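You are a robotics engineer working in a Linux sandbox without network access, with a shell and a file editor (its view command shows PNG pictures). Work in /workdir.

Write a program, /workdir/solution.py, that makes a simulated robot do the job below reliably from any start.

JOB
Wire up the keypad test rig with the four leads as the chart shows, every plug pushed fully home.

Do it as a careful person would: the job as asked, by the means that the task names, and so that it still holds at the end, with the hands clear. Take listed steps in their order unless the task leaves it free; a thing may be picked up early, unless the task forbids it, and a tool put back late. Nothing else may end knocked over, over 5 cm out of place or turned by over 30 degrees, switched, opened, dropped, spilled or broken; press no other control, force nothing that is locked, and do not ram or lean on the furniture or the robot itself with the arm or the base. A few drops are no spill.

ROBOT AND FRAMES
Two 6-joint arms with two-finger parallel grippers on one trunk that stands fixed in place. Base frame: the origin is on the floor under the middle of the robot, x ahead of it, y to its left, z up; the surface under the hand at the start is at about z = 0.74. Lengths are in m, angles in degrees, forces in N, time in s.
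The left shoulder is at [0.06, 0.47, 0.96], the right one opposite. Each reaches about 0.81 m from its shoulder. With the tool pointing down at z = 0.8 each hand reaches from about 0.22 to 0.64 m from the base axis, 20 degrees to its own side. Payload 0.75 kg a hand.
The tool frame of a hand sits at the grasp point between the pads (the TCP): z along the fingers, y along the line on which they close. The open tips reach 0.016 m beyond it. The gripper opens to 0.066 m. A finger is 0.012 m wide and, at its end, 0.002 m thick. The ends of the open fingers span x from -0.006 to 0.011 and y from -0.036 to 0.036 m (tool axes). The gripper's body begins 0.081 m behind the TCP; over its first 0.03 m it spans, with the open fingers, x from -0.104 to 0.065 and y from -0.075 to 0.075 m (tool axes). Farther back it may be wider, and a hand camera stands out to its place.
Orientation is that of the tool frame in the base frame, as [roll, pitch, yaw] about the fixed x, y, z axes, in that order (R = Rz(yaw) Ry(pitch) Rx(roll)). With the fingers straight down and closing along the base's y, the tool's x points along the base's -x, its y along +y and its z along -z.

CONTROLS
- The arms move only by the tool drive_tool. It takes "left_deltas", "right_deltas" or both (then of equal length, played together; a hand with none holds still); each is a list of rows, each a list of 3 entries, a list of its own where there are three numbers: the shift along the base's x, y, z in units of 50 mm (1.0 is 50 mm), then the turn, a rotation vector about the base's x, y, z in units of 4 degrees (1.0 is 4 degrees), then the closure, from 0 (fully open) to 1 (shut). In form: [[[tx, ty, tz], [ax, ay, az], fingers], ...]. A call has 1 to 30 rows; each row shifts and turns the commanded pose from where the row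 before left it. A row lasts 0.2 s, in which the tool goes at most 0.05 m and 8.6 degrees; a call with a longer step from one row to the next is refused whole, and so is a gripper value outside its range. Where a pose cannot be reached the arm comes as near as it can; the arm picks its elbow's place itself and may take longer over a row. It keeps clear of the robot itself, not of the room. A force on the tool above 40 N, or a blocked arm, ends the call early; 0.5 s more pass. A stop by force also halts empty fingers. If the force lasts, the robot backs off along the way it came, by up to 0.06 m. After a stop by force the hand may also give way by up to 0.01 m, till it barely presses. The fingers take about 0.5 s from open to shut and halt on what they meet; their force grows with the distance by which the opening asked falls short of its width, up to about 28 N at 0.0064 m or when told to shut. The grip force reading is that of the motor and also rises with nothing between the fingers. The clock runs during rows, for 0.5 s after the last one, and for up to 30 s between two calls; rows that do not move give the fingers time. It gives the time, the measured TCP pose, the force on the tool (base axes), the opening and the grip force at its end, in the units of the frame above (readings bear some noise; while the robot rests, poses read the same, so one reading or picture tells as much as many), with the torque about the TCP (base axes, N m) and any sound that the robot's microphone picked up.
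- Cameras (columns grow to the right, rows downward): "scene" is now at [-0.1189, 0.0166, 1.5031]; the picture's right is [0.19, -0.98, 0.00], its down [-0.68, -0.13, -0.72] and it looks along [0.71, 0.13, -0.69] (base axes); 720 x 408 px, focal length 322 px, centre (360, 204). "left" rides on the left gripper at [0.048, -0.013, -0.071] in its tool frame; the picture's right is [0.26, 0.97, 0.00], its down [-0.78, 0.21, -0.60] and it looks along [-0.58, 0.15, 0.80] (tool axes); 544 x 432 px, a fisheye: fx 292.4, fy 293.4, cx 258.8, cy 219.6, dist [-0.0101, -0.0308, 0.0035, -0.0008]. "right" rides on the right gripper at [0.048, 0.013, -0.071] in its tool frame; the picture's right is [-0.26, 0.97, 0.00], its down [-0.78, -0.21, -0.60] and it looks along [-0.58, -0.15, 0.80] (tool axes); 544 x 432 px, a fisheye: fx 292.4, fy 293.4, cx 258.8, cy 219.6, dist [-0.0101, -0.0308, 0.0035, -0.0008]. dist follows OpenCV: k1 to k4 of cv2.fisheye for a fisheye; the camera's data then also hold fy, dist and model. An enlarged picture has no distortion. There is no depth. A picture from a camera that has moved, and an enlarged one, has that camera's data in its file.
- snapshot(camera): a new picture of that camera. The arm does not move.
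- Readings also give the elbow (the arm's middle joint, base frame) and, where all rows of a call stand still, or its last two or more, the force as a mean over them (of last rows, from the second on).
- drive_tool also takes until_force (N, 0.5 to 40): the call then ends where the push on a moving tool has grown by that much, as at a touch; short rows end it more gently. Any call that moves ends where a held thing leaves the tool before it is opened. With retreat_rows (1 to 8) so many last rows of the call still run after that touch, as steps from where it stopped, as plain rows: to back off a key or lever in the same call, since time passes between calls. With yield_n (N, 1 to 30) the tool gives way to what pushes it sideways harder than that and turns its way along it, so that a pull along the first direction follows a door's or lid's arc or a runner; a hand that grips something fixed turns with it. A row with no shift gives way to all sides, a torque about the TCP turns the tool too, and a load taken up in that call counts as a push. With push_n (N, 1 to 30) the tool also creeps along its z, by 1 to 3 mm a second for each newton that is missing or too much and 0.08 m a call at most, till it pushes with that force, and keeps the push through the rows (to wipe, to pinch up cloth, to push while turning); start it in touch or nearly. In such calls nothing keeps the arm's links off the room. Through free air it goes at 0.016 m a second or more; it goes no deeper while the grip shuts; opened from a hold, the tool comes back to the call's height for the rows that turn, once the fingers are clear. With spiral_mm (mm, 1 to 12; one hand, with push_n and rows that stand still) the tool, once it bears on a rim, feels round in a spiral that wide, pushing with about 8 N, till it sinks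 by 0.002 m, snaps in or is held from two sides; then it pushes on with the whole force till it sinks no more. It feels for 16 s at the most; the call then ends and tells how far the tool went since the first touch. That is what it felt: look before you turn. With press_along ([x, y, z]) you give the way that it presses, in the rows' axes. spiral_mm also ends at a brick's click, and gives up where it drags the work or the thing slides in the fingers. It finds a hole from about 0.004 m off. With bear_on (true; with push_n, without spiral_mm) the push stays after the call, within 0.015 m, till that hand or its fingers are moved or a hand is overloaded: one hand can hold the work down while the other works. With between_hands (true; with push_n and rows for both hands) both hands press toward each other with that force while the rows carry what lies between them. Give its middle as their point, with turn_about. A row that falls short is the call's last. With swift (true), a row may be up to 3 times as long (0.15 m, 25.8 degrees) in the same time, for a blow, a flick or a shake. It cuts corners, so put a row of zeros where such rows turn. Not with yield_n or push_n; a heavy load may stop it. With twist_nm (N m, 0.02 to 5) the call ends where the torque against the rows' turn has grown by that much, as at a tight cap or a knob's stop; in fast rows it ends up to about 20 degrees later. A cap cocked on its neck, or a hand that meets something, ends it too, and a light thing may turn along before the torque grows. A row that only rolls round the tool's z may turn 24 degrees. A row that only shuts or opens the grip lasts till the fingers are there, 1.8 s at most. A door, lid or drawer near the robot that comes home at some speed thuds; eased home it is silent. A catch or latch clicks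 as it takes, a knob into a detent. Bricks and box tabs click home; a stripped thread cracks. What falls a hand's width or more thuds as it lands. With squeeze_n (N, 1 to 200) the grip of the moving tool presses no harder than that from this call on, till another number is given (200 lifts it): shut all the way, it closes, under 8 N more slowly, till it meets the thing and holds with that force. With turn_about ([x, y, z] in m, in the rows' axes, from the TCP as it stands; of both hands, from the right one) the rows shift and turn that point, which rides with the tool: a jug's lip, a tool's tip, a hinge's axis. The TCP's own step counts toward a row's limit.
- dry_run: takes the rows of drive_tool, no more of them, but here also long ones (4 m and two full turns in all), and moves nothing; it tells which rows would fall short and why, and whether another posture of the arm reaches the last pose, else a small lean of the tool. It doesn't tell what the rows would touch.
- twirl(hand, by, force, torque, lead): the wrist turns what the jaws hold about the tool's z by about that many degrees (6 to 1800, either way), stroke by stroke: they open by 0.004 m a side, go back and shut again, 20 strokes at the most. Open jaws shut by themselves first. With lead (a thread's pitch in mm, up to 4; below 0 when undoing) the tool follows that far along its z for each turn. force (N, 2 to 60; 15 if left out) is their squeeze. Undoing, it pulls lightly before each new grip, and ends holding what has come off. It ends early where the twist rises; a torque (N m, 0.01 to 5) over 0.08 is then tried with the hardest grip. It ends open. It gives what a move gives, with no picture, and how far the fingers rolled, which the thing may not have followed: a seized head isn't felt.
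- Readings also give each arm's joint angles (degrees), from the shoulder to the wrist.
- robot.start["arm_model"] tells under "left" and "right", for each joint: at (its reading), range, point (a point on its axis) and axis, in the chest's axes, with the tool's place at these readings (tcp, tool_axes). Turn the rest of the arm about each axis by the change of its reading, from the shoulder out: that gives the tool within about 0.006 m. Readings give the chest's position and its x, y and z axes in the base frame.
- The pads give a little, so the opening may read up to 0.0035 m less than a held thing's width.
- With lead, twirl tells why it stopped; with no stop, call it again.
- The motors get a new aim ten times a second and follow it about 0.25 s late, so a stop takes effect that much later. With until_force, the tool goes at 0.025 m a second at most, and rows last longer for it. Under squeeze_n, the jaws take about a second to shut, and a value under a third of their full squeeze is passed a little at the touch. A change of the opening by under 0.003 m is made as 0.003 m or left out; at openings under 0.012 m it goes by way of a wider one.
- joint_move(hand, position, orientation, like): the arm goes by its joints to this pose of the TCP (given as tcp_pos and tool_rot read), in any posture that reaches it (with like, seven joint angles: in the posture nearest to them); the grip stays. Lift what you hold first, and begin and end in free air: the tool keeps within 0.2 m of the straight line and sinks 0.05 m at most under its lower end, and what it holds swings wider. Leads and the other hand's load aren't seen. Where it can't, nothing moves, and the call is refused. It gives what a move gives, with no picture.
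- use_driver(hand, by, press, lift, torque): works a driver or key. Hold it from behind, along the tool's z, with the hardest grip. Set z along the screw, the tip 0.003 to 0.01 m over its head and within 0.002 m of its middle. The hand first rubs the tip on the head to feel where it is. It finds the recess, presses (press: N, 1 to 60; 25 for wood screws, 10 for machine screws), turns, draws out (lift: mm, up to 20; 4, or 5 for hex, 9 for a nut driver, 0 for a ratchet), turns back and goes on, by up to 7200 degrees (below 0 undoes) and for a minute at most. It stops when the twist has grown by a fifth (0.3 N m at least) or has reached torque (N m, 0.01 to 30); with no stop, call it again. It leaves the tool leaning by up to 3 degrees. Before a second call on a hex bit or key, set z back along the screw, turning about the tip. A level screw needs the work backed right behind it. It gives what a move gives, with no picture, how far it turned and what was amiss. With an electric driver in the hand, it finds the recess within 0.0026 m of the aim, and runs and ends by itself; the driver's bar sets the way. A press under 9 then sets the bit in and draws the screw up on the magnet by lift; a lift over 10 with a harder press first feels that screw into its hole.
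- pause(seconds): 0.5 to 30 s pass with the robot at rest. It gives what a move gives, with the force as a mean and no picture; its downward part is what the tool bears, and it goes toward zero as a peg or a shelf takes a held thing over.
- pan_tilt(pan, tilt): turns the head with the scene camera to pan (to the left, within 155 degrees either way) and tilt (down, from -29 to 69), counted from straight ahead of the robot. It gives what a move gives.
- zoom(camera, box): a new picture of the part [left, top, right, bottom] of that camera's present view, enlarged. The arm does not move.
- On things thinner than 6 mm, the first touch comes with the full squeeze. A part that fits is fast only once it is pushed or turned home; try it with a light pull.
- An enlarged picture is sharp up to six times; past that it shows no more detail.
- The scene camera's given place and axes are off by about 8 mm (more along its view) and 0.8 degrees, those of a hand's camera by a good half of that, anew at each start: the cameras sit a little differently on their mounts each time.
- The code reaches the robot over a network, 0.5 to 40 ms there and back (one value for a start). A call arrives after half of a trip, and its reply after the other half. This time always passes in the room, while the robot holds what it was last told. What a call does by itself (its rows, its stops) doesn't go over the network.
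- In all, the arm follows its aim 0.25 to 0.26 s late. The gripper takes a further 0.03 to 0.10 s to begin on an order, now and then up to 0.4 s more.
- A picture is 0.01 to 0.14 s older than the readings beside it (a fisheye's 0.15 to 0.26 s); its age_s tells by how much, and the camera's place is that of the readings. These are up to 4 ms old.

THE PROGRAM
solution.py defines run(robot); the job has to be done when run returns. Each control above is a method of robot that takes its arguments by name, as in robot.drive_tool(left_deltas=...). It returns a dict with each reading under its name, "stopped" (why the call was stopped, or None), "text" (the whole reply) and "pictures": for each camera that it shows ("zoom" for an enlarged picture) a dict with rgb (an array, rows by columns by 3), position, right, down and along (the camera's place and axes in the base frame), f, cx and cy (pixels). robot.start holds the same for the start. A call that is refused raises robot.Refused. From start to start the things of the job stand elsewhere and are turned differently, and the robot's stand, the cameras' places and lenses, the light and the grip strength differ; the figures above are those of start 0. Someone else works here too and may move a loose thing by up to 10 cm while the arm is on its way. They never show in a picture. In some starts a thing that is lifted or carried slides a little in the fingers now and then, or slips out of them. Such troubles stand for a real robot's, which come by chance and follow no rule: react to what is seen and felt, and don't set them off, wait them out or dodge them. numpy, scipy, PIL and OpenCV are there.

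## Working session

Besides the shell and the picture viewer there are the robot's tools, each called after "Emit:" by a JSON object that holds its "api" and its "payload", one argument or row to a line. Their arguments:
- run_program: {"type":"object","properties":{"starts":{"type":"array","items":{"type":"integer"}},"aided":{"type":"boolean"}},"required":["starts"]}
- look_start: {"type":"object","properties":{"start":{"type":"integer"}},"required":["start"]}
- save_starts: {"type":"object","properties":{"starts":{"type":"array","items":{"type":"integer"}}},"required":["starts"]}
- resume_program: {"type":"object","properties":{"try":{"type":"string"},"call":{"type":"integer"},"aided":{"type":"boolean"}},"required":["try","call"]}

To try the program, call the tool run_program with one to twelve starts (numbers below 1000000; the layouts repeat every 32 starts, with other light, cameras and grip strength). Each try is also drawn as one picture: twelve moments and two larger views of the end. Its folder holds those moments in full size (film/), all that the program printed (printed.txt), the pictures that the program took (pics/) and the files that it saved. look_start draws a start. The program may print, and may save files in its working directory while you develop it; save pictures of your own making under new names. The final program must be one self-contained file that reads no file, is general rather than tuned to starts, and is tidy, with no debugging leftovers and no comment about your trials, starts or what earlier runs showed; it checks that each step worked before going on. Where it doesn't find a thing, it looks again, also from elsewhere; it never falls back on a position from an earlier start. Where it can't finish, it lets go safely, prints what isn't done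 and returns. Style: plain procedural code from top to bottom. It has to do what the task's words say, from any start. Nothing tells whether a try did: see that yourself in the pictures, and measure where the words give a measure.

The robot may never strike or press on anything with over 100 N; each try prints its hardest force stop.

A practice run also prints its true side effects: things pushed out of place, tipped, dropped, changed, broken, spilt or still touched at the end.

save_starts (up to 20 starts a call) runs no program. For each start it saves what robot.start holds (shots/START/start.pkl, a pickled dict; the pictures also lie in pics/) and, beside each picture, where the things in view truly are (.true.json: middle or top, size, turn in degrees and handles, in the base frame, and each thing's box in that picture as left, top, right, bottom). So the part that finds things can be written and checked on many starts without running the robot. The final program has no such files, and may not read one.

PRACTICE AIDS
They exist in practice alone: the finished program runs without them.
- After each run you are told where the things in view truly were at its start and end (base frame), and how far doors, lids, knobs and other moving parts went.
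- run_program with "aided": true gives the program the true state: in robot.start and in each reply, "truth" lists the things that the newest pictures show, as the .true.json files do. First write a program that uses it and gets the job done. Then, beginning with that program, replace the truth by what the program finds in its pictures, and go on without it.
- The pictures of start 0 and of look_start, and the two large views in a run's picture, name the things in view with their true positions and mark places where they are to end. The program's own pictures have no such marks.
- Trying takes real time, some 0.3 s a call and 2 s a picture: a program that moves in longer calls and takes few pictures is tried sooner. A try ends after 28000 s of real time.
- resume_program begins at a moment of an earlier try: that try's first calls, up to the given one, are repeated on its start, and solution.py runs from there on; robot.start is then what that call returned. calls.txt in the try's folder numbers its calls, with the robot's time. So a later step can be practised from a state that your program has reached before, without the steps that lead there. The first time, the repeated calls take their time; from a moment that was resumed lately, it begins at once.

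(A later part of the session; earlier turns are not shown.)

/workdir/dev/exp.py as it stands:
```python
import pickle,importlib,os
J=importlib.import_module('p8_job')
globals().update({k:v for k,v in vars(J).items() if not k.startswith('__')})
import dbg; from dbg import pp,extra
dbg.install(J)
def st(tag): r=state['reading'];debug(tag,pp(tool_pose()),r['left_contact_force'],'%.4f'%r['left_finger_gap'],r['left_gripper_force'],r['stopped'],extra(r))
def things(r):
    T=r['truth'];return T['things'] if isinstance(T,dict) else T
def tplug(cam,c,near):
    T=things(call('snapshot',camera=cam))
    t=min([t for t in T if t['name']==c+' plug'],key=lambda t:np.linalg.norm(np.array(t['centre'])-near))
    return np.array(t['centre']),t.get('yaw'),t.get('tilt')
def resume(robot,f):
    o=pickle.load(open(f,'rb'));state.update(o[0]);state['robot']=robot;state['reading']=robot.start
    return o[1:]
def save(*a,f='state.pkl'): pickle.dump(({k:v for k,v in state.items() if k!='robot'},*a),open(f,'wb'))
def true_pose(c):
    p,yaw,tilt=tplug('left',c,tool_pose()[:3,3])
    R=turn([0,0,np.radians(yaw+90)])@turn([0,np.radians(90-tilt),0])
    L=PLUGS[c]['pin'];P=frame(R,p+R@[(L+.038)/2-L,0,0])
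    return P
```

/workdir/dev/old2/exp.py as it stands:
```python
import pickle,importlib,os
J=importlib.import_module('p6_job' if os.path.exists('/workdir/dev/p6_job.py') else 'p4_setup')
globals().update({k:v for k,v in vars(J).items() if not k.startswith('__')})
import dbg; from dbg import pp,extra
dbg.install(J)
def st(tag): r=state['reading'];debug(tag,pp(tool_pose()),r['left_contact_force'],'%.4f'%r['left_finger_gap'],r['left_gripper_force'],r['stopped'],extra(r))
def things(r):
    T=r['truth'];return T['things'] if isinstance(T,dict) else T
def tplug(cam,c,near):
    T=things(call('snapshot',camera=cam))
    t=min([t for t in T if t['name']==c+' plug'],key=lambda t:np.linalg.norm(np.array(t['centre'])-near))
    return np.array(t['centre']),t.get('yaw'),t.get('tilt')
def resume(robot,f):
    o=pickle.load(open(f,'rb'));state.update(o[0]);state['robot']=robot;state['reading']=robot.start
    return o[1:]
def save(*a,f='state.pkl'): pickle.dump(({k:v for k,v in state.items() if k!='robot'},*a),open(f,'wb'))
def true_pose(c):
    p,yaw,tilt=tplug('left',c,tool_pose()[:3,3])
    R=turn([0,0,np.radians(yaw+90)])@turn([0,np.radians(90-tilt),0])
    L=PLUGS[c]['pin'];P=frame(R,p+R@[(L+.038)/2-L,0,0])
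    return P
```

View /tmp/m.png

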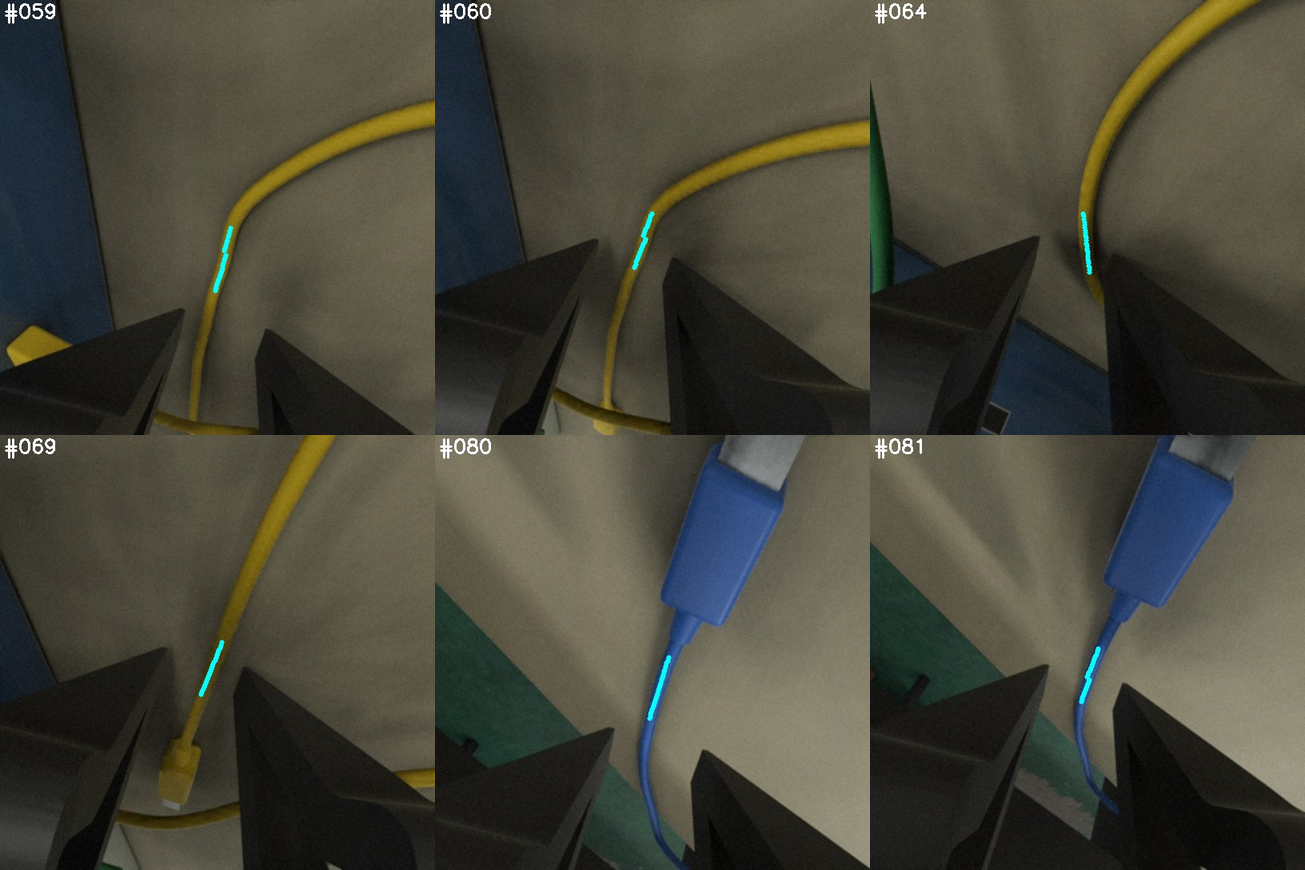

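```bash
cd /workdir; cat solution.py; ls dev; wc -l dev/p*.py; ls runs | tail -8
```

```text
import sys; sys.path.insert(0,'/workdir/dev')
from exp import *
def run(robot):
    if begin(robot):
        register_sockets()
        wire_up()
    debug('* end',state['seated'])
__pycache__
ba0.py
dbg.py
ev.py
exp.py
kin.py
lib.py
names.py
old
old2
p1_vision.py
p2_rig.py
p2b_bench.py
p3_motion.py
p4_setup.py
p5_plan.py
p6_plug.py
p7_insert.py
p8_job.py
reg0.py
reg1.py
t.py
u.py
viz.py
  221 dev/p1_vision.py
  180 dev/p2_rig.py
   72 dev/p2b_bench.py
  173 dev/p3_motion.py
  122 dev/p4_setup.py
  158 dev/p5_plan.py
   71 dev/p6_plug.py
   99 dev/p7_insert.py
  199 dev/p8_job.py
 1295 total
030_start3
031_start0
032_start0
033_start0
034_start0
034_start3
035_start0
035_start3
```

```bash
cd /workdir/dev; cat p1_vision.py p2_rig.py
```

```text
import functools
import itertools

import cv2
import numpy as np
from scipy.optimize import least_squares
from scipy.spatial.transform import Rotation
from scipy.stats import theilslopes

TABLE_Z = 0.74
UP = np.array([0.0, 0.0, 1.0])
# Log chroma (red-green, blue-yellow) of each lead against the bench top.
HUES = {"red": (0.78, -0.34), "yellow": (0.11, -0.95), "green": (-0.56, 0.04), "blue": (-0.52, 0.96)}
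# Plug frame: origin in the front of the body, x toward the tip, y across, z up.
PLUGS = {
    "red": dict(flat=False, half=(0.006, 0.006), pin=0.010, cable=0.32),
    "green": dict(flat=False, half=(0.006, 0.006), pin=0.014, cable=0.43),
    "yellow": dict(flat=True, half=(0.008, 0.0065), pin=0.013, cable=0.43),
    "blue": dict(flat=True, half=(0.008, 0.0065), pin=0.013, cable=0.5),
}
BODY, SLEEVE = 0.028, 0.010


def debug(*a, **k): HOOK[0](*a, **k)  # DEV
from dbg import pp, extra  # DEV
HOOK = [lambda *a, **k: None]  # DEV


def turn(vector):
    return Rotation.from_rotvec(vector).as_matrix()


def turn_vector(matrix):
    return Rotation.from_matrix(matrix).as_rotvec()


def frame(rotation, origin):
    pose = np.eye(4)
    pose[:3, :3], pose[:3, 3] = rotation, origin
    return pose


def apply(pose, points):
    return np.asarray(points, float) @ pose[:3, :3].T + pose[:3, 3]


def inverse(pose):
    return frame(pose[:3, :3].T, -pose[:3, :3].T @ pose[:3, 3])


def nudged(pose, step):
    """The pose turned by step[:3] and shifted by step[3:] in its own axes."""
    return pose @ frame(turn(step[:3]), step[3:])


def camera_pose(picture):
    axes = np.column_stack([picture["right"], picture["down"], picture["along"]])
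    u, _, vt = np.linalg.svd(axes)
    return frame(u @ vt, picture["position"])


def project(picture, points):
    """Pixels of points that are given in the camera's axes."""
    points = np.asarray(points, float)
    x, y, z = points[..., 0], points[..., 1], points[..., 2]
    if picture.get("model") == "fisheye":
        side = np.maximum(np.hypot(x, y), 1e-9)
        angle = np.arctan2(side, z)
        scale = angle * np.polyval([*picture["dist"][::-1], 1.0], np.minimum(angle, 1.3) ** 2) / side
    else:
        scale = 1.0 / np.maximum(z, 1e-4)
    return np.stack([picture["cx"] - 0.5 + picture["f"] * x * scale,
                     picture["cy"] - 0.5 + picture.get("fy", picture["f"]) * y * scale], -1)


def sample(image, pixels):
    pixels = np.clip(pixels, -100, 5000).astype(np.float32)
    return cv2.remap(image, pixels[..., 0], pixels[..., 1], cv2.INTER_LINEAR)


def chroma(rgb, bench):
    level = np.log((np.asarray(rgb, np.float32) + 8) / (np.float32(bench) + 8))
    return np.stack([level[..., 0] - level[..., 1], level[..., 2] - (level[..., 0] + level[..., 1]) / 2], -1)


def colour_score(rgb, bench, colour):
    """About 1 on a lead of this colour, 0 or less on everything else."""
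    hue = np.float32(HUES[colour])
    seen = chroma(rgb, bench)
    along = seen @ hue / (hue @ hue)
    across = np.abs(seen @ np.float32([hue[1], -hue[0]])) / (hue @ hue)
    return np.clip(along - 1.5 * np.maximum(across - 0.15 * np.maximum(along, 0) - 0.08, 0), 0, 1)


def pixel_ray(picture, u, v):
    """Direction of a pixel of an undistorted picture, in the camera's axes."""
    ray = np.array([(u + 0.5 - picture["cx"]) / picture["f"], (v + 0.5 - picture["cy"]) / picture["f"], 1.0])
    return ray / np.linalg.norm(ray)


def ring(x, radius, count=32):
    angle = np.arange(count) * 2 * np.pi / count
    return np.stack([np.full(count, x), radius * np.cos(angle), radius * np.sin(angle)], -1)


def plug_shape(colour):
    """Convex parts of a plug: those whose outline counts (body, sleeve) and those that hide it (cable)."""
    half = PLUGS[colour]["half"]
    if PLUGS[colour]["flat"]:
        rounding = 0.0016
        ball = np.array([[x, y, z] for x in range(3) for y in range(3) for z in range(3) if x + y + z], float)
        corner = np.array([BODY / 2, *half]) + rounding * (ball / np.linalg.norm(ball, axis=1, keepdims=True) - 1)
        body = np.vstack([corner * [a, b, c] for a in (-1, 1) for b in (-1, 1) for c in (-1, 1)]) - [BODY / 2, 0, 0]
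    else:
        body = np.vstack([ring(0, half[0] - 0.0002), ring(-0.0002, half[0]),
                          ring(0.0005 - BODY, half[0]), ring(-BODY, half[0] - 0.0005)])
    end = -BODY - SLEEVE
    return [body, np.vstack([ring(-BODY, 0.00385), ring(end, 0.003)])], [np.vstack([ring(end, 0.0024), ring(end - 0.01, 0.004)])]


FINGER = np.array([-0.00295, 0.00707, 0.00168, -0.342, 0.193, 0.095, 0.461])


def finger_slice(gap, side, back):
    front, rear, thick, to_front, to_rear, to_inner, to_outer = FINGER
    return [[x, side * (gap / 2 + y), 0.016 - back] for x in (front + to_front * back, rear + to_rear * back)
            for y in (to_inner * back, thick + to_outer * back)]


def finger_shape(gap):
    """Convex parts of the fingers in the tool frame: their ends, and what lies behind these."""
    return [[np.array(finger_slice(gap, side, a) + finger_slice(gap, side, b)) for side in (-1, 1)]
            for a, b in ((0.0, 0.025), (0.022, 0.068))]


def outline(picture, shape, pose, spacing):
    """Points of a shape that lie on its outline in the picture, and the outward normals there."""
    parts = shape[0] + shape[1]
    pixels = [project(picture, apply(pose, part)).astype(np.float32) for part in parts]
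    hulls = [cv2.convexHull(p, returnPoints=False).ravel() for p in pixels]
    points, normals = [], []
    for k in range(len(shape[0])):
        corners, flat = parts[k][hulls[k]], pixels[k][hulls[k]]
        edges = np.roll(flat, -1, 0) - flat
        lengths = np.linalg.norm(edges, axis=1) + 1e-6
        ends = np.cumsum(lengths)
        for s in np.arange(0, min(ends[-1], 600 * spacing), spacing):
            i = np.searchsorted(ends, s)
            share = 1 - (ends[i] - s) / lengths[i]
            at = tuple(float(v) for v in flat[i] + share * edges[i])
            if all(cv2.pointPolygonTest(pixels[j][hulls[j]], at, True) < -spacing / 2
                   for j in range(len(parts)) if j != k):
                points.append(corners[i] + share * (corners[(i + 1) % len(corners)] - corners[i]))
                normals.append(np.array([edges[i][1], -edges[i][0]]) / lengths[i])
    return np.reshape(points, (-1, 3)), np.reshape(normals, (-1, 2))


def find_edges(rgb, score, pixels, normals, reach):
    """Along each normal, where the score drops; and whether it does so clearly."""
    steps = np.arange(-reach - 4, reach + 5)
    lines = pixels[:, None] + steps[None, :, None] * normals[:, None]
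    drop = cv2.filter2D(sample(score, lines), -1, np.float32([[1, 1, 1, 1, 0, -1, -1, -1, -1]]) / 4)
    best = (drop[:, 4:-4] * (1 - 0.3 * np.abs(steps[4:-4]) / reach)).argmax(1) + 4
    change = np.linalg.norm(np.gradient(sample(rgb, lines), axis=1), axis=2)
    weight = change ** 3 * (np.abs(np.arange(len(steps)) - best[:, None]) <= 3) + 1e-9
    found = pixels + ((weight * steps).sum(1) / weight.sum(1))[:, None] * normals
    inside = (found > 4).all(1) & (found < np.array(rgb.shape[1::-1]) - 5).all(1)
    return found, (drop[np.arange(len(pixels)), best] > 0.25) & inside


def fit_shape(picture, score, shape, guess, sigma, reaches=(0.003, 0.0015, 0.0008, 0.0005)):
    """Pose of a shape in the camera from its outline, and the share of the outline that fits."""
    rgb = cv2.GaussianBlur(picture["rgb"].astype(np.float32), (0, 0), 0.8)
    score = cv2.GaussianBlur(score, (0, 0), 0.8)
    step, share = np.zeros(6), 0.0
    per_metre = picture["f"] / np.linalg.norm(guess[:3, 3])
    for reach in reaches:
        pose = nudged(guess, step)
        points, normals = outline(picture, shape, pose, max(2.0, 0.0005 * per_metre))
        if len(points) < 12:
            return guess, 0.0
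        found, clear = find_edges(rgb, score, project(picture, apply(pose, points)), normals,
                                  max(2, int(reach * per_metre)))
        if clear.sum() < 10:
            return guess, 0.0

        def miss(trial):
            return ((project(picture, apply(nudged(guess, trial), points)) - found) * normals).sum(1)[clear] / per_metre

        soft = max(reach / 4, 0.00012)

        def costs(trial):
            misses = miss(trial) / soft
            return np.r_[np.sign(misses) * np.sqrt(np.log1p(misses ** 2)) * soft / 0.0003, trial / sigma]

        step = least_squares(costs, step, x_scale=[0.05] * 3 + [0.001] * 3).x
        share = (np.abs(miss(step)) < max(0.0004, 1.2 / per_metre)).sum() / len(points)
    return nudged(guess, step), share


def silhouette(picture, parts, pose):
    mask = np.zeros(picture["rgb"].shape[:2], np.uint8)
    for part in parts:
        hull = cv2.convexHull(np.clip(project(picture, apply(pose, part)), -2000, 3000).astype(np.float32))
        cv2.fillConvexPoly(mask, np.round(hull).astype(np.int32), 1)
    return mask


def spot_shape(picture, score, shape, guess):
    """The guess swung about the camera to where the score shows the shape best, and how well it does."""
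    filled, hidden = [silhouette(picture, parts, guess)[::2, ::2] for parts in shape]
    if filled.sum() < 20:
        return guess, 0.0
    margin = max(2, int(0.0015 * picture["f"] / np.linalg.norm(guess[:3, 3])))
    around = cv2.dilate(filled, cv2.getStructuringElement(cv2.MORPH_ELLIPSE, (2 * margin + 1,) * 2)) > (filled | hidden)
    x, y, w, h = cv2.boundingRect(filled | around)
    kernel = (filled / filled.sum() - 0.7 * around / around.sum())[y:y + h, x:x + w].astype(np.float32)
    match = cv2.filter2D(np.clip(score[::2, ::2] / 0.6, 0, 1), -1, kernel, borderType=cv2.BORDER_CONSTANT)
    _, best, _, at = cv2.minMaxLoc(match)
    swing = np.cross(pixel_ray(picture, 2 * (x + w // 2), 2 * (y + h // 2)), pixel_ray(picture, 2 * at[0], 2 * at[1]))
    return frame(guess[:3, :3], turn(swing) @ guess[:3, 3]), best
from p1_vision import *

# Rig frame: origin on the fixture's front, midway along its row of sockets; x into the boxes, z up.
SOCKET_HEIGHT = 0.045
SOCKETS = {"A": 0.328, "B": 0.276, "C": 0.224, "TRIG": 0.172, "ROWS": 0.078, "COLS": 0.026,
           "START": -0.026, "LAMP": -0.078, "5 V": -0.169, "12 V": -0.221}
SOCKET_RADIUS = {"TRIG": 0.0022, "START": 0.0022, "LAMP": 0.0034, "5 V": 0.0034, "12 V": 0.0034}
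# Middle, width, top, paint, ink, and the print (text, left, right, top, bottom in mm from the middle).
BOXES = [
    (0.250, 0.230, 0.079, (155, 158, 150), (35, 35, 33),
     [("MATRIX", -70.2, -5, 73.2, 60.8), ("TESTER", 0.4, 70.1, 73.2, 60.8), ("", -57.5, 57.5, 54.4, 34.1),
      ("A", -83, -73, 27.5, 16.6), ("B", -30.7, -20.8, 27.5, 16.6), ("C", 21, 30.8, 27.5, 16.6),
      ("TRIG", 60.2, 95.3, 27.5, 16.6)]),
    (0.0, 0.230, 0.056, (45, 78, 120), (200, 200, 195),
     [("KEYPAD", -77.9, -5.3, 49, 35.6), ("FIXTURE", 1.6, 78.2, 49, 35.6), ("ROWS", -98.7, -56.7, 27.3, 16.7),
      ("COLS", -46.3, -5.3, 27.5, 16.5), ("START", 5.1, 47.6, 27.1, 17.1), ("LAMP", 57.5, 99.4, 27.5, 16.5)]),
    (-0.195, 0.120, 0.067, (52, 52, 54), (200, 200, 195),
     [("LAMP", -49.2, -10.1, 57.4, 46.5), ("SUPPLY", -5.7, 49.2, 57.4, 46.5), ("5", -37.3, -29.4, 27.5, 16.3),
      ("V", -24.9, -14.6, 27.5, 16.3), ("12", 11.1, 27.4, 27.5, 16.1), ("V", 31.9, 42.2, 27.5, 16.1)]),
]
BOX_DEPTH = 0.13
TEXEL = 0.0005
FACE_CORNER = np.array([0.415, 0.125])
FACE_SIZE = (420, 1440)
# Places of the sockets on the chart, in widths of its blue panel from that panel's middle.
CHART_DOTS = [-1.445, -1.22, -0.99, -0.76, -0.342, -0.116, 0.116, 0.342, 0.74, 0.973]


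def texel(y, z):
    return (FACE_CORNER - [y, z]) / TEXEL


def face_point(texels):
    texels = np.asarray(texels, float)
    return np.concatenate([np.zeros_like(texels[..., :1]), FACE_CORNER - texels * TEXEL], -1)


def face_view(picture, rig):
    """The picture as it falls on the plane of the box fronts; rig is the rig's pose in the camera."""
    rows, columns = np.mgrid[:FACE_SIZE[0], :FACE_SIZE[1]]
    return sample(picture["rgb"], project(picture, apply(rig, face_point(np.stack([columns, rows], -1)))))


def detail(rgb, blur=1.0):
    grey = np.log(cv2.cvtColor(rgb, cv2.COLOR_RGB2GRAY).astype(np.float32) + 25)
    return cv2.GaussianBlur(grey, (0, 0), blur) - cv2.GaussianBlur(grey, (0, 0), 6)


def sketch_faces():
    """A drawing of the three box fronts, and the patches (column, row, half width, half height) with print."""
    fine = 4
    image = np.full((FACE_SIZE[0] * fine, FACE_SIZE[1] * fine, 3), (120, 115, 98), np.uint8)
    patches = []

    def at(y, z):
        return tuple(int(v) for v in np.round((texel(y, z) + 0.5) * fine))

    for middle, width, lid, paint, ink, words in BOXES:
        cv2.rectangle(image, at(middle + width / 2, lid), at(middle - width / 2, -SOCKET_HEIGHT), paint, -1)
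        for text, left, right, top, bottom in words:
            (u0, v0), (u1, v1) = at(middle - left / 1000, top / 1000), at(middle - right / 1000, bottom / 1000)
            glyphs = np.zeros((160, 700), np.uint8) if text else np.ones((1, 1), np.uint8)
            if text:
                cv2.putText(glyphs, text, (20, 120), cv2.FONT_HERSHEY_SIMPLEX, 4, 1, 15)
            x, y, w, h = cv2.boundingRect(glyphs)
            image[v0:v1, u0:u1][cv2.resize(glyphs[y:y + h, x:x + w], (u1 - u0, v1 - v0)) > 0] = ink
            patches.append(np.array([u0 + u1, v0 + v1, u1 - u0 + 8 * fine, v1 - v0 + 8 * fine]) // (2 * fine))
    for name, y in SOCKETS.items():
        for rim, paint in ((0.0007, (150, 150, 145)), (0.0, (35, 33, 28))):
            if name in SOCKET_RADIUS:
                cv2.circle(image, at(y, 0), round((SOCKET_RADIUS[name] + rim) / TEXEL * fine), paint, -1)
            else:
                cv2.rectangle(image, at(y + 0.0064 + rim, 0.0044 + rim), at(y - 0.0064 - rim, -0.0044 - rim), paint, -1)
        patches.append(np.array([*np.round(texel(y, 0)), *((12, 12) if name in SOCKET_RADIUS else (19, 15))], int))
    return cv2.resize(image, FACE_SIZE[::-1], interpolation=cv2.INTER_AREA), np.array(patches)


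def likeness(seen, known, patch, reach):
    """How well a patch of the known face fits the seen one, for each shift up to reach texels."""
    u, v, w, h = patch
    window = cv2.getRectSubPix(seen, (int(2 * (w + reach) + 1), int(2 * (h + reach) + 1)), (float(u), float(v)))
    window = window + np.random.default_rng(0).normal(0, 0.002, window.shape).astype(np.float32)
    return cv2.matchTemplate(window, known[v - h:v + h + 1, u - w:u + w + 1], cv2.TM_CCOEFF_NORMED)


def peak(scores):
    """Height of the highest point and its offset from the middle; height 0 if it lies on the border."""
    _, best, _, (u, v) = cv2.minMaxLoc(scores)
    if not (0 < u < scores.shape[1] - 1 and 0 < v < scores.shape[0] - 1):
        return 0.0, np.zeros(2)
    fraction = [0.5 * (a - b) / min(a - 2 * best + b, -1e-9)
                for a, b in ((scores[v, u - 1], scores[v, u + 1]), (scores[v - 1, u], scores[v + 1, u]))]
    return best, np.array([u, v]) + fraction - (np.array(scores.shape[::-1]) - 1) / 2


def match_face(picture, rig, known, patches, reach, least, blur):
    """Points of the rig that the picture shows, with their pixels."""
    height, width = picture["rgb"].shape[:2]
    pixels = project(picture, apply(rig, face_point(patches[:, :2])))
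    patches = patches[((pixels > 0) & (pixels < [width, height])).all(1)]
    seen = detail(face_view(picture, rig), blur)
    maps = [likeness(seen, known, patch, reach) for patch in patches]
    if reach > 20 and maps:
        votes = sum(cv2.dilate(np.maximum(m - 0.5, 0) ** 2, np.ones((7, 7))) for m in maps)
        u, v = cv2.minMaxLoc(cv2.GaussianBlur(votes, (0, 0), 3))[3]
        near = np.hypot(*(np.mgrid[:2 * reach + 1, :2 * reach + 1] - np.array([v, u])[:, None, None])) < 12
        maps = [m - np.float32(0.5) * ~near for m in maps]
    peaks = [peak(m) for m in maps]
    found = [(patch[:2], patch[:2] + shift) for patch, (best, shift) in zip(patches, peaks) if best > least]
    found = np.reshape(found, (-1, 2, 2))
    return face_point(found[:, 0]), project(picture, apply(rig, face_point(found[:, 1])))


def fit_faces(pictures, guess, sigma, known, patches, reaches, least, blur=1.0):
    """Pose of the rig in a camera from the print on the box fronts, and the rig's points that agree with it."""
    step = np.zeros(6)

    def pose(trial):
        return frame(turn(trial[:3]), trial[3:]) @ guess

    for reach in reaches:
        matches = [match_face(picture, pose(step), known, patches, reach, least, blur) for picture in pictures]
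        points = np.vstack([m[0] for m in matches])
        if len(points) < 3:
            return guess, points[:0]

        def miss(trial):
            return np.vstack([(project(picture, apply(pose(trial), p)) - pixels) / picture["f"]
                              * np.linalg.norm(apply(guess, p), axis=1, keepdims=True)
                              for picture, (p, pixels) in zip(pictures, matches)])

        soft = 0.0002 + 0.00004 * reach

        def costs(trial):
            misses = miss(trial).ravel() / soft
            return np.r_[np.sign(misses) * np.sqrt(np.log1p(misses ** 2)) * 1.5, trial / sigma]

        step = least_squares(costs, step, x_scale=[0.02] * 3 + [0.002] * 3).x
    return pose(step), points[np.linalg.norm(miss(step), axis=1) < 0.0008]


def spot_rig(picture, sketch):
    """Rough place of the rig in the base frame from a wide picture, and how well it fits."""
    (u0, v0), (u1, v1) = texel(0.375, 0.08).astype(int), texel(-0.265, -0.05).astype(int)
    shrink = 6
    drawing = cv2.resize(sketch[v0:v1, u0:u1], None, fx=1 / shrink, fy=1 / shrink, interpolation=cv2.INTER_AREA)
    camera = camera_pose(picture)
    best, place = 0.0, None
    for x in np.arange(0.34, 0.72, 0.02):
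        rows, columns = np.mgrid[-12:drawing.shape[0] + 12, :480] * TEXEL * shrink
        top = TABLE_Z + SOCKET_HEIGHT + face_point([u0, v0])[2]
        plane = np.stack([np.full(rows.shape, x), 0.8 - columns, top - rows], -1)
        view = sample(picture["rgb"], project(picture, apply(inverse(camera), plane)))
        _, score, _, (u, v) = cv2.minMaxLoc(cv2.matchTemplate(view, drawing, cv2.TM_CCOEFF_NORMED))
        if score > best:
            ray = plane[v, u] - face_point([u0, v0]) - camera[:3, 3]
            best, place = score, camera[:3, 3] + ray * (TABLE_Z + SOCKET_HEIGHT - camera[2, 3]) / ray[2]
    return place, best


def chart_wiring(picture, rig):
    """The two sockets that the chart joins with each colour, or None if it can't be read."""
    rows, columns = np.mgrid[-200:100, -300:300] * 0.001
    plane = np.stack([0.28 - 0.26 * rows, 0.04 - columns, 0.21 - 0.97 * rows], -1)
    view = sample(picture["rgb"], project(picture, apply(rig, plane)))
    paper = np.percentile(view[200:260, 200:400].reshape(-1, 3), 70, axis=0) * [1.02, 1.0, 0.88]
    blue = (colour_score(view, paper, "blue") > 0.4).astype(np.uint8)
    blue = cv2.morphologyEx(cv2.morphologyEx(blue, cv2.MORPH_CLOSE, np.ones((5, 5))), cv2.MORPH_OPEN, np.ones((9, 9)))
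    count, _, stats, _ = cv2.connectedComponentsWithStats(blue)
    if count < 2:
        return None
    x, y, w, h, _ = stats[1 + stats[1:, 4].argmax()]
    wiring = {colour: [] for colour in HUES}
    for name, dot in zip(SOCKETS, CHART_DOTS):
        stub = cv2.getRectSubPix(view, (21, 9), (float(x + w * (0.5 + dot)), float(y + h + 0.06 * w)))
        scores = {colour: np.median(colour_score(stub, paper, colour).max(1)) for colour in HUES}
        colour = max(scores, key=scores.get)
        if scores[colour] > 0.4:
            wiring[colour].append(name)
    return wiring if all(len(ends) == 2 for ends in wiring.values()) else None
```

```bash
cd /workdir/dev; cat p2b_bench.py p3_motion.py
```

```text
from p2_rig import *

# The map of the bench has a cell for each mm: rows run back from the box fronts, columns from left to right.
MAP_CORNER = np.array([0.0, 0.53])
MAP_SIZE = (320, 950)
CELL = 0.001


def map_cell(points):
    """Column and row of points of the rig frame."""
    return ((MAP_CORNER - np.asarray(points)[..., :2]) / CELL)[..., ::-1]


def map_point(column, row):
    """The point of the rig frame, at half a plug's height over the bench, that a cell shows."""
    return np.stack([MAP_CORNER[0] - row * CELL, MAP_CORNER[1] - column * CELL, 0 * row + 0.008 - SOCKET_HEIGHT], -1)


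def bench_map(pictures, rig):
    """The bench from above, put together from pictures of one camera; rig is the rig's pose in that camera."""
    points = apply(rig, map_point(*np.mgrid[:MAP_SIZE[0], :MAP_SIZE[1]][::-1]))
    view, best = np.zeros((*MAP_SIZE, 3), np.uint8), np.full(MAP_SIZE, 1.0)
    for picture in pictures:
        pixels = project(picture, points)
        off_centre = np.abs(2 * pixels / picture["rgb"].shape[1::-1] - 1).max(2)
        nearer = off_centre < best
        view[nearer], best[nearer] = sample(picture["rgb"], pixels)[nearer], off_centre[nearer]
    return view


def lead_scores(view, bench):
    scores = {colour: colour_score(cv2.GaussianBlur(view, (0, 0), 0.7), bench, colour) for colour in HUES}
    strongest = np.max(list(scores.values()), axis=0)
    for score in scores.values():
        score[(score < strongest) | (view.max(2) < 0.3 * max(bench))] = 0
        score[:5] = 0
    return scores


def find_plugs(score, colour):
    """Poses in the rig frame of up to two plugs that lie on the bench, with how well each shows."""
    lead = np.clip((score - 0.15) / 0.4, 0, 1)
    rows, columns = np.mgrid[-30:31, -30:31] * CELL
    half = PLUGS[colour]["half"][0]
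    headings = np.radians(np.arange(0, 360, 10))
    fits = []
    for heading in headings:
        along = -rows * np.cos(heading) - columns * np.sin(heading)
        across = np.abs(rows * np.sin(heading) - columns * np.cos(heading))
        zones = [(0.55, (np.abs(along) < 0.012) & (across < half - 0.001) & (across > 0.002)),
                 (0.2, (np.abs(along) < 0.012) & (across <= 0.002)),
                 (0.25, (along < -0.016) & (along > -0.026) & (across < 0.002)),
                 (-0.4, (np.abs(along) < 0.014) & (across > half + 0.004) & (across < half + 0.008)),
                 (-0.2, (along < -0.018) & (along > -0.026) & (across > 0.0065) & (across < 0.01)),
                 (-0.4, (along > 0.018) & (along < 0.028) & (across < half))]
        kernel = sum(weight * zone / zone.sum() for weight, zone in zones).astype(np.float32)
        fits.append(cv2.filter2D(lead, -1, kernel, borderType=cv2.BORDER_CONSTANT))
    fits, plugs = np.array(fits), []
    best = fits.max(0)
    for _ in range(2):
        near_top = np.maximum(fits - best.max() + 0.06, 0)
        _, quality, _, (column, row) = cv2.minMaxLoc(best)
        if quality < 0.55:
            break
        k, r, c = np.nonzero(near_top)
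        same = ((np.hypot(r - row, c - column) < 8) & (np.cos(headings[k] - headings[fits[:, row, column].argmax()]) > 0))
        weight = near_top[k, r, c] * same
        axes = turn(UP * np.angle(weight @ np.exp(1j * headings[k])))
        middle = map_point(weight @ c / weight.sum(), weight @ r / weight.sum())
        plugs.append((frame(axes, middle + axes[:, 0] * BODY / 2), quality))
        cv2.circle(best, (column, row), 16, 0.0, -1)
    return plugs
from p2b_bench import *

OPEN_GAP = 0.066
FINGERS_DOWN = np.diag([-1.0, 1.0, -1.0])
JOINTS = [0, 1, 3, 4, 5, 6]
STIFFNESS = np.array([115, 210, 300, 50, 50, 40])  # N m / rad
SHOULDER = np.array([0.06, 0.47, 0.96])
ARM_LENGTH = 0.606
WRIST = np.array([0.0, 0.0, -0.2])  # in the tool frame
AHEAD = np.array([1.0, 0.0, 0.0])
state = {}


def call(control, **arguments):
    reply = getattr(state["robot"], control)(**arguments)
    state["calls"] = state.get("calls", 0) + 1  # DEV
    if "truth" in reply and reply.get("pictures"): state["truth"] = reply["truth"]  # DEV
    if "left_tcp_pos" in reply:
        state["reading"] = reply
    return reply


def read_pose(hand="left"):
    reading = state["reading"]
    return frame(Rotation.from_euler("xyz", reading[hand + "_tool_rot"], degrees=True).as_matrix(),
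                 reading[hand + "_tcp_pos"])


def as_read(pose, bias):
    """What the arm reads when the tool is at a pose of the rig frame; bias holds the turn and the shift between them."""
    return frame(bias[:3, :3] @ pose[:3, :3], pose[:3, 3] + bias[:3, 3])


def tool_pose():
    """The tool in the rig frame."""
    pose, bias = read_pose(), state["bias"]
    return frame(bias[:3, :3].T @ pose[:3, :3], pose[:3, 3] - bias[:3, 3])


def learn_bias(pose):
    """Sets the bias from the pose in the rig frame at which the tool is seen to be."""
    read = read_pose()
    state["bias"] = frame(read[:3, :3] @ pose[:3, :3].T, read[:3, 3] - pose[:3, 3])


def hand_camera():
    return tool_pose() @ inverse(state["mount"])


def tool_force():
    return np.array(state["reading"]["left_contact_force"])


def finger_gap():
    return state["reading"]["left_finger_gap"]


def arm_pose(changes):
    """The tool's pose by the arm's model with the joints turned on by so many rad, and its Jacobian."""
    model, angles = state["robot"].start["arm_model"]["left"], state["reading"]["left_joint angles"]
    link, axes, points = frame(np.eye(3), state["reading"]["chest position"]), [], []
    for joint, change in zip(JOINTS, changes):
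        axis, point = np.array(model["axis"][joint]), np.array(model["point"][joint])
        axes.append(link[:3, :3] @ axis)
        points.append(apply(link, point))
        swing = turn(axis * (np.radians(angles[joint] - model["at"][joint]) + change))
        link = link @ frame(swing, point - swing @ point)
    tool = frame(link[:3, :3], apply(link, model["tcp"]))
    return tool, np.vstack([np.cross(axes, tool[:3, 3] - points).T, np.transpose(axes)])


def wind_up(load):
    """How far the command has to lie beyond the tool for the soft joints to put this force and torque on it."""
    tool, jacobian = arm_pose(np.zeros(6))
    return difference(tool, arm_pose(jacobian.T @ load / STIFFNESS)[0])


def difference(start, goal):
    return np.r_[goal[:3, 3] - start[:3, 3], turn_vector(goal[:3, :3] @ start[:3, :3].T)]


def shifted(pose, shift):
    return frame(pose[:3, :3], pose[:3, 3] + shift)


def aim(heading, tilt, roll=0.0):
    """Tool axes with the fingers tilted toward a heading and closing across it (degrees)."""
    return Rotation.from_euler("ZXY", [heading, roll, -tilt], degrees=True).as_matrix() @ FINGERS_DOWN


def aim_angles(pose, around=0.0):
    """Heading, tilt and roll of the tool, with the heading within half a turn of a given one."""
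    heading, roll, tilt = Rotation.from_matrix(pose[:3, :3] @ FINGERS_DOWN).as_euler("ZXY", degrees=True)
    return np.array([(heading - around + 180) % 360 - 180 + around, -tilt, roll])


def posture(pose):
    """Bearing and distance of the wrist from the shoulder, and how far the tool bends down from the forearm."""
    x, y, z = offset = apply(pose, WRIST) - SHOULDER
    radius, distance = np.hypot(x, y), np.linalg.norm(offset)
    forearm = np.arccos(min(1.0, distance / ARM_LENGTH)) - np.arctan2(z, radius)
    tool = np.arctan2(-pose[2, 2], pose[:2, 2] @ offset[:2] / radius)
    return np.degrees(np.arctan2(y, x)), distance, np.degrees(tool - forearm)


def path(start, goal, pace):
    """Poses up to the goal, at most pace metres apart; the tilt gives way where the wrist would stretch and flip."""
    first, last = (aim_angles(pose, posture(pose)[0]) for pose in (start, goal))
    count = int(max(np.linalg.norm(goal[:3, 3] - start[:3, 3]) / pace, np.abs(last - first).sum() / 6)) + 1
    poses = []
    for share in np.arange(1, count + 1) / count:
        angles, place = first + share * (last - first), start[:3, 3] + share * (goal[:3, 3] - start[:3, 3])
        while angles[1] > 0 and posture(frame(aim(*angles), place))[2] < 5:
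            angles[1] -= 1
        poses.append(frame(aim(*angles), place))
    return poses


def drive(steps, hand="left", **options):
    """Plays steps (shift in m, turn in rad) with the hand's present closure."""
    rows = []
    for step in np.array(steps, float):
        parts = int(max(np.linalg.norm(step[:3]) / 0.045, np.degrees(np.linalg.norm(step[3:])) / 8)) + 1
        rows += [[(step[:3] / parts / 0.05).tolist(), (np.degrees(step[3:]) / parts / 4).tolist(), state["closure"]]] * parts
    for first in range(0, len(rows), 30):
        reply = call("drive_tool", **{hand + "_deltas": rows[first:first + 30]}, **options)
        if reply["stopped"]:
            debug("STOP", reply["stopped"][:90])
            break
    return reply


def rest(rows):
    return [np.zeros(6)] * rows


def travel(*goals, pace=0.025, hand="left"):
    """Moves the hand through poses of the base frame, reckoned from its reading; tells whether nothing stopped it."""
    poses = [read_pose(hand)]
    for goal in goals:
        poses += path(poses[-1], goal, pace)
    return not drive(list(map(difference, poses, poses[1:])) + rest(2), hand)["stopped"]


def move(*goals, pace=0.025):
    """The same for poses of the rig frame."""
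    return travel(*(as_read(goal, state["bias"]) for goal in goals), pace=pace)


def relax():
    """Takes the command back to where the tool no longer presses on anything."""
    for _ in range(5):
        if np.linalg.norm(tool_force()) > 7:
            drive([wind_up(np.r_[0.15 * tool_force(), 0, 0, 0])] * 3 + rest(1))


def want_gap(gap):
    state["closure"] = float(np.clip(1 - gap / OPEN_GAP, 0, 1))


def set_gap(gap):
    want_gap(gap)
    drive(rest(3))


def close_up(camera, point, half):
    """An enlarged picture that shows half metres around a point given in the camera's axes."""
    lens = state["lens"][camera]
    size = np.array(lens["rgb"].shape[1::-1])
    extent = lens["f"] * half / np.linalg.norm(point) * (size / size[1] if camera == "scene" else np.ones(2))
    extent = np.minimum(extent * max(1.0, size[0] / 12 / extent[0]), size / 2)
    middle = np.clip(project(lens, point), extent, size - extent)
    return call("zoom", camera=camera, box=np.r_[middle - extent, middle + extent].round(1).tolist())["pictures"]["zoom"]
```

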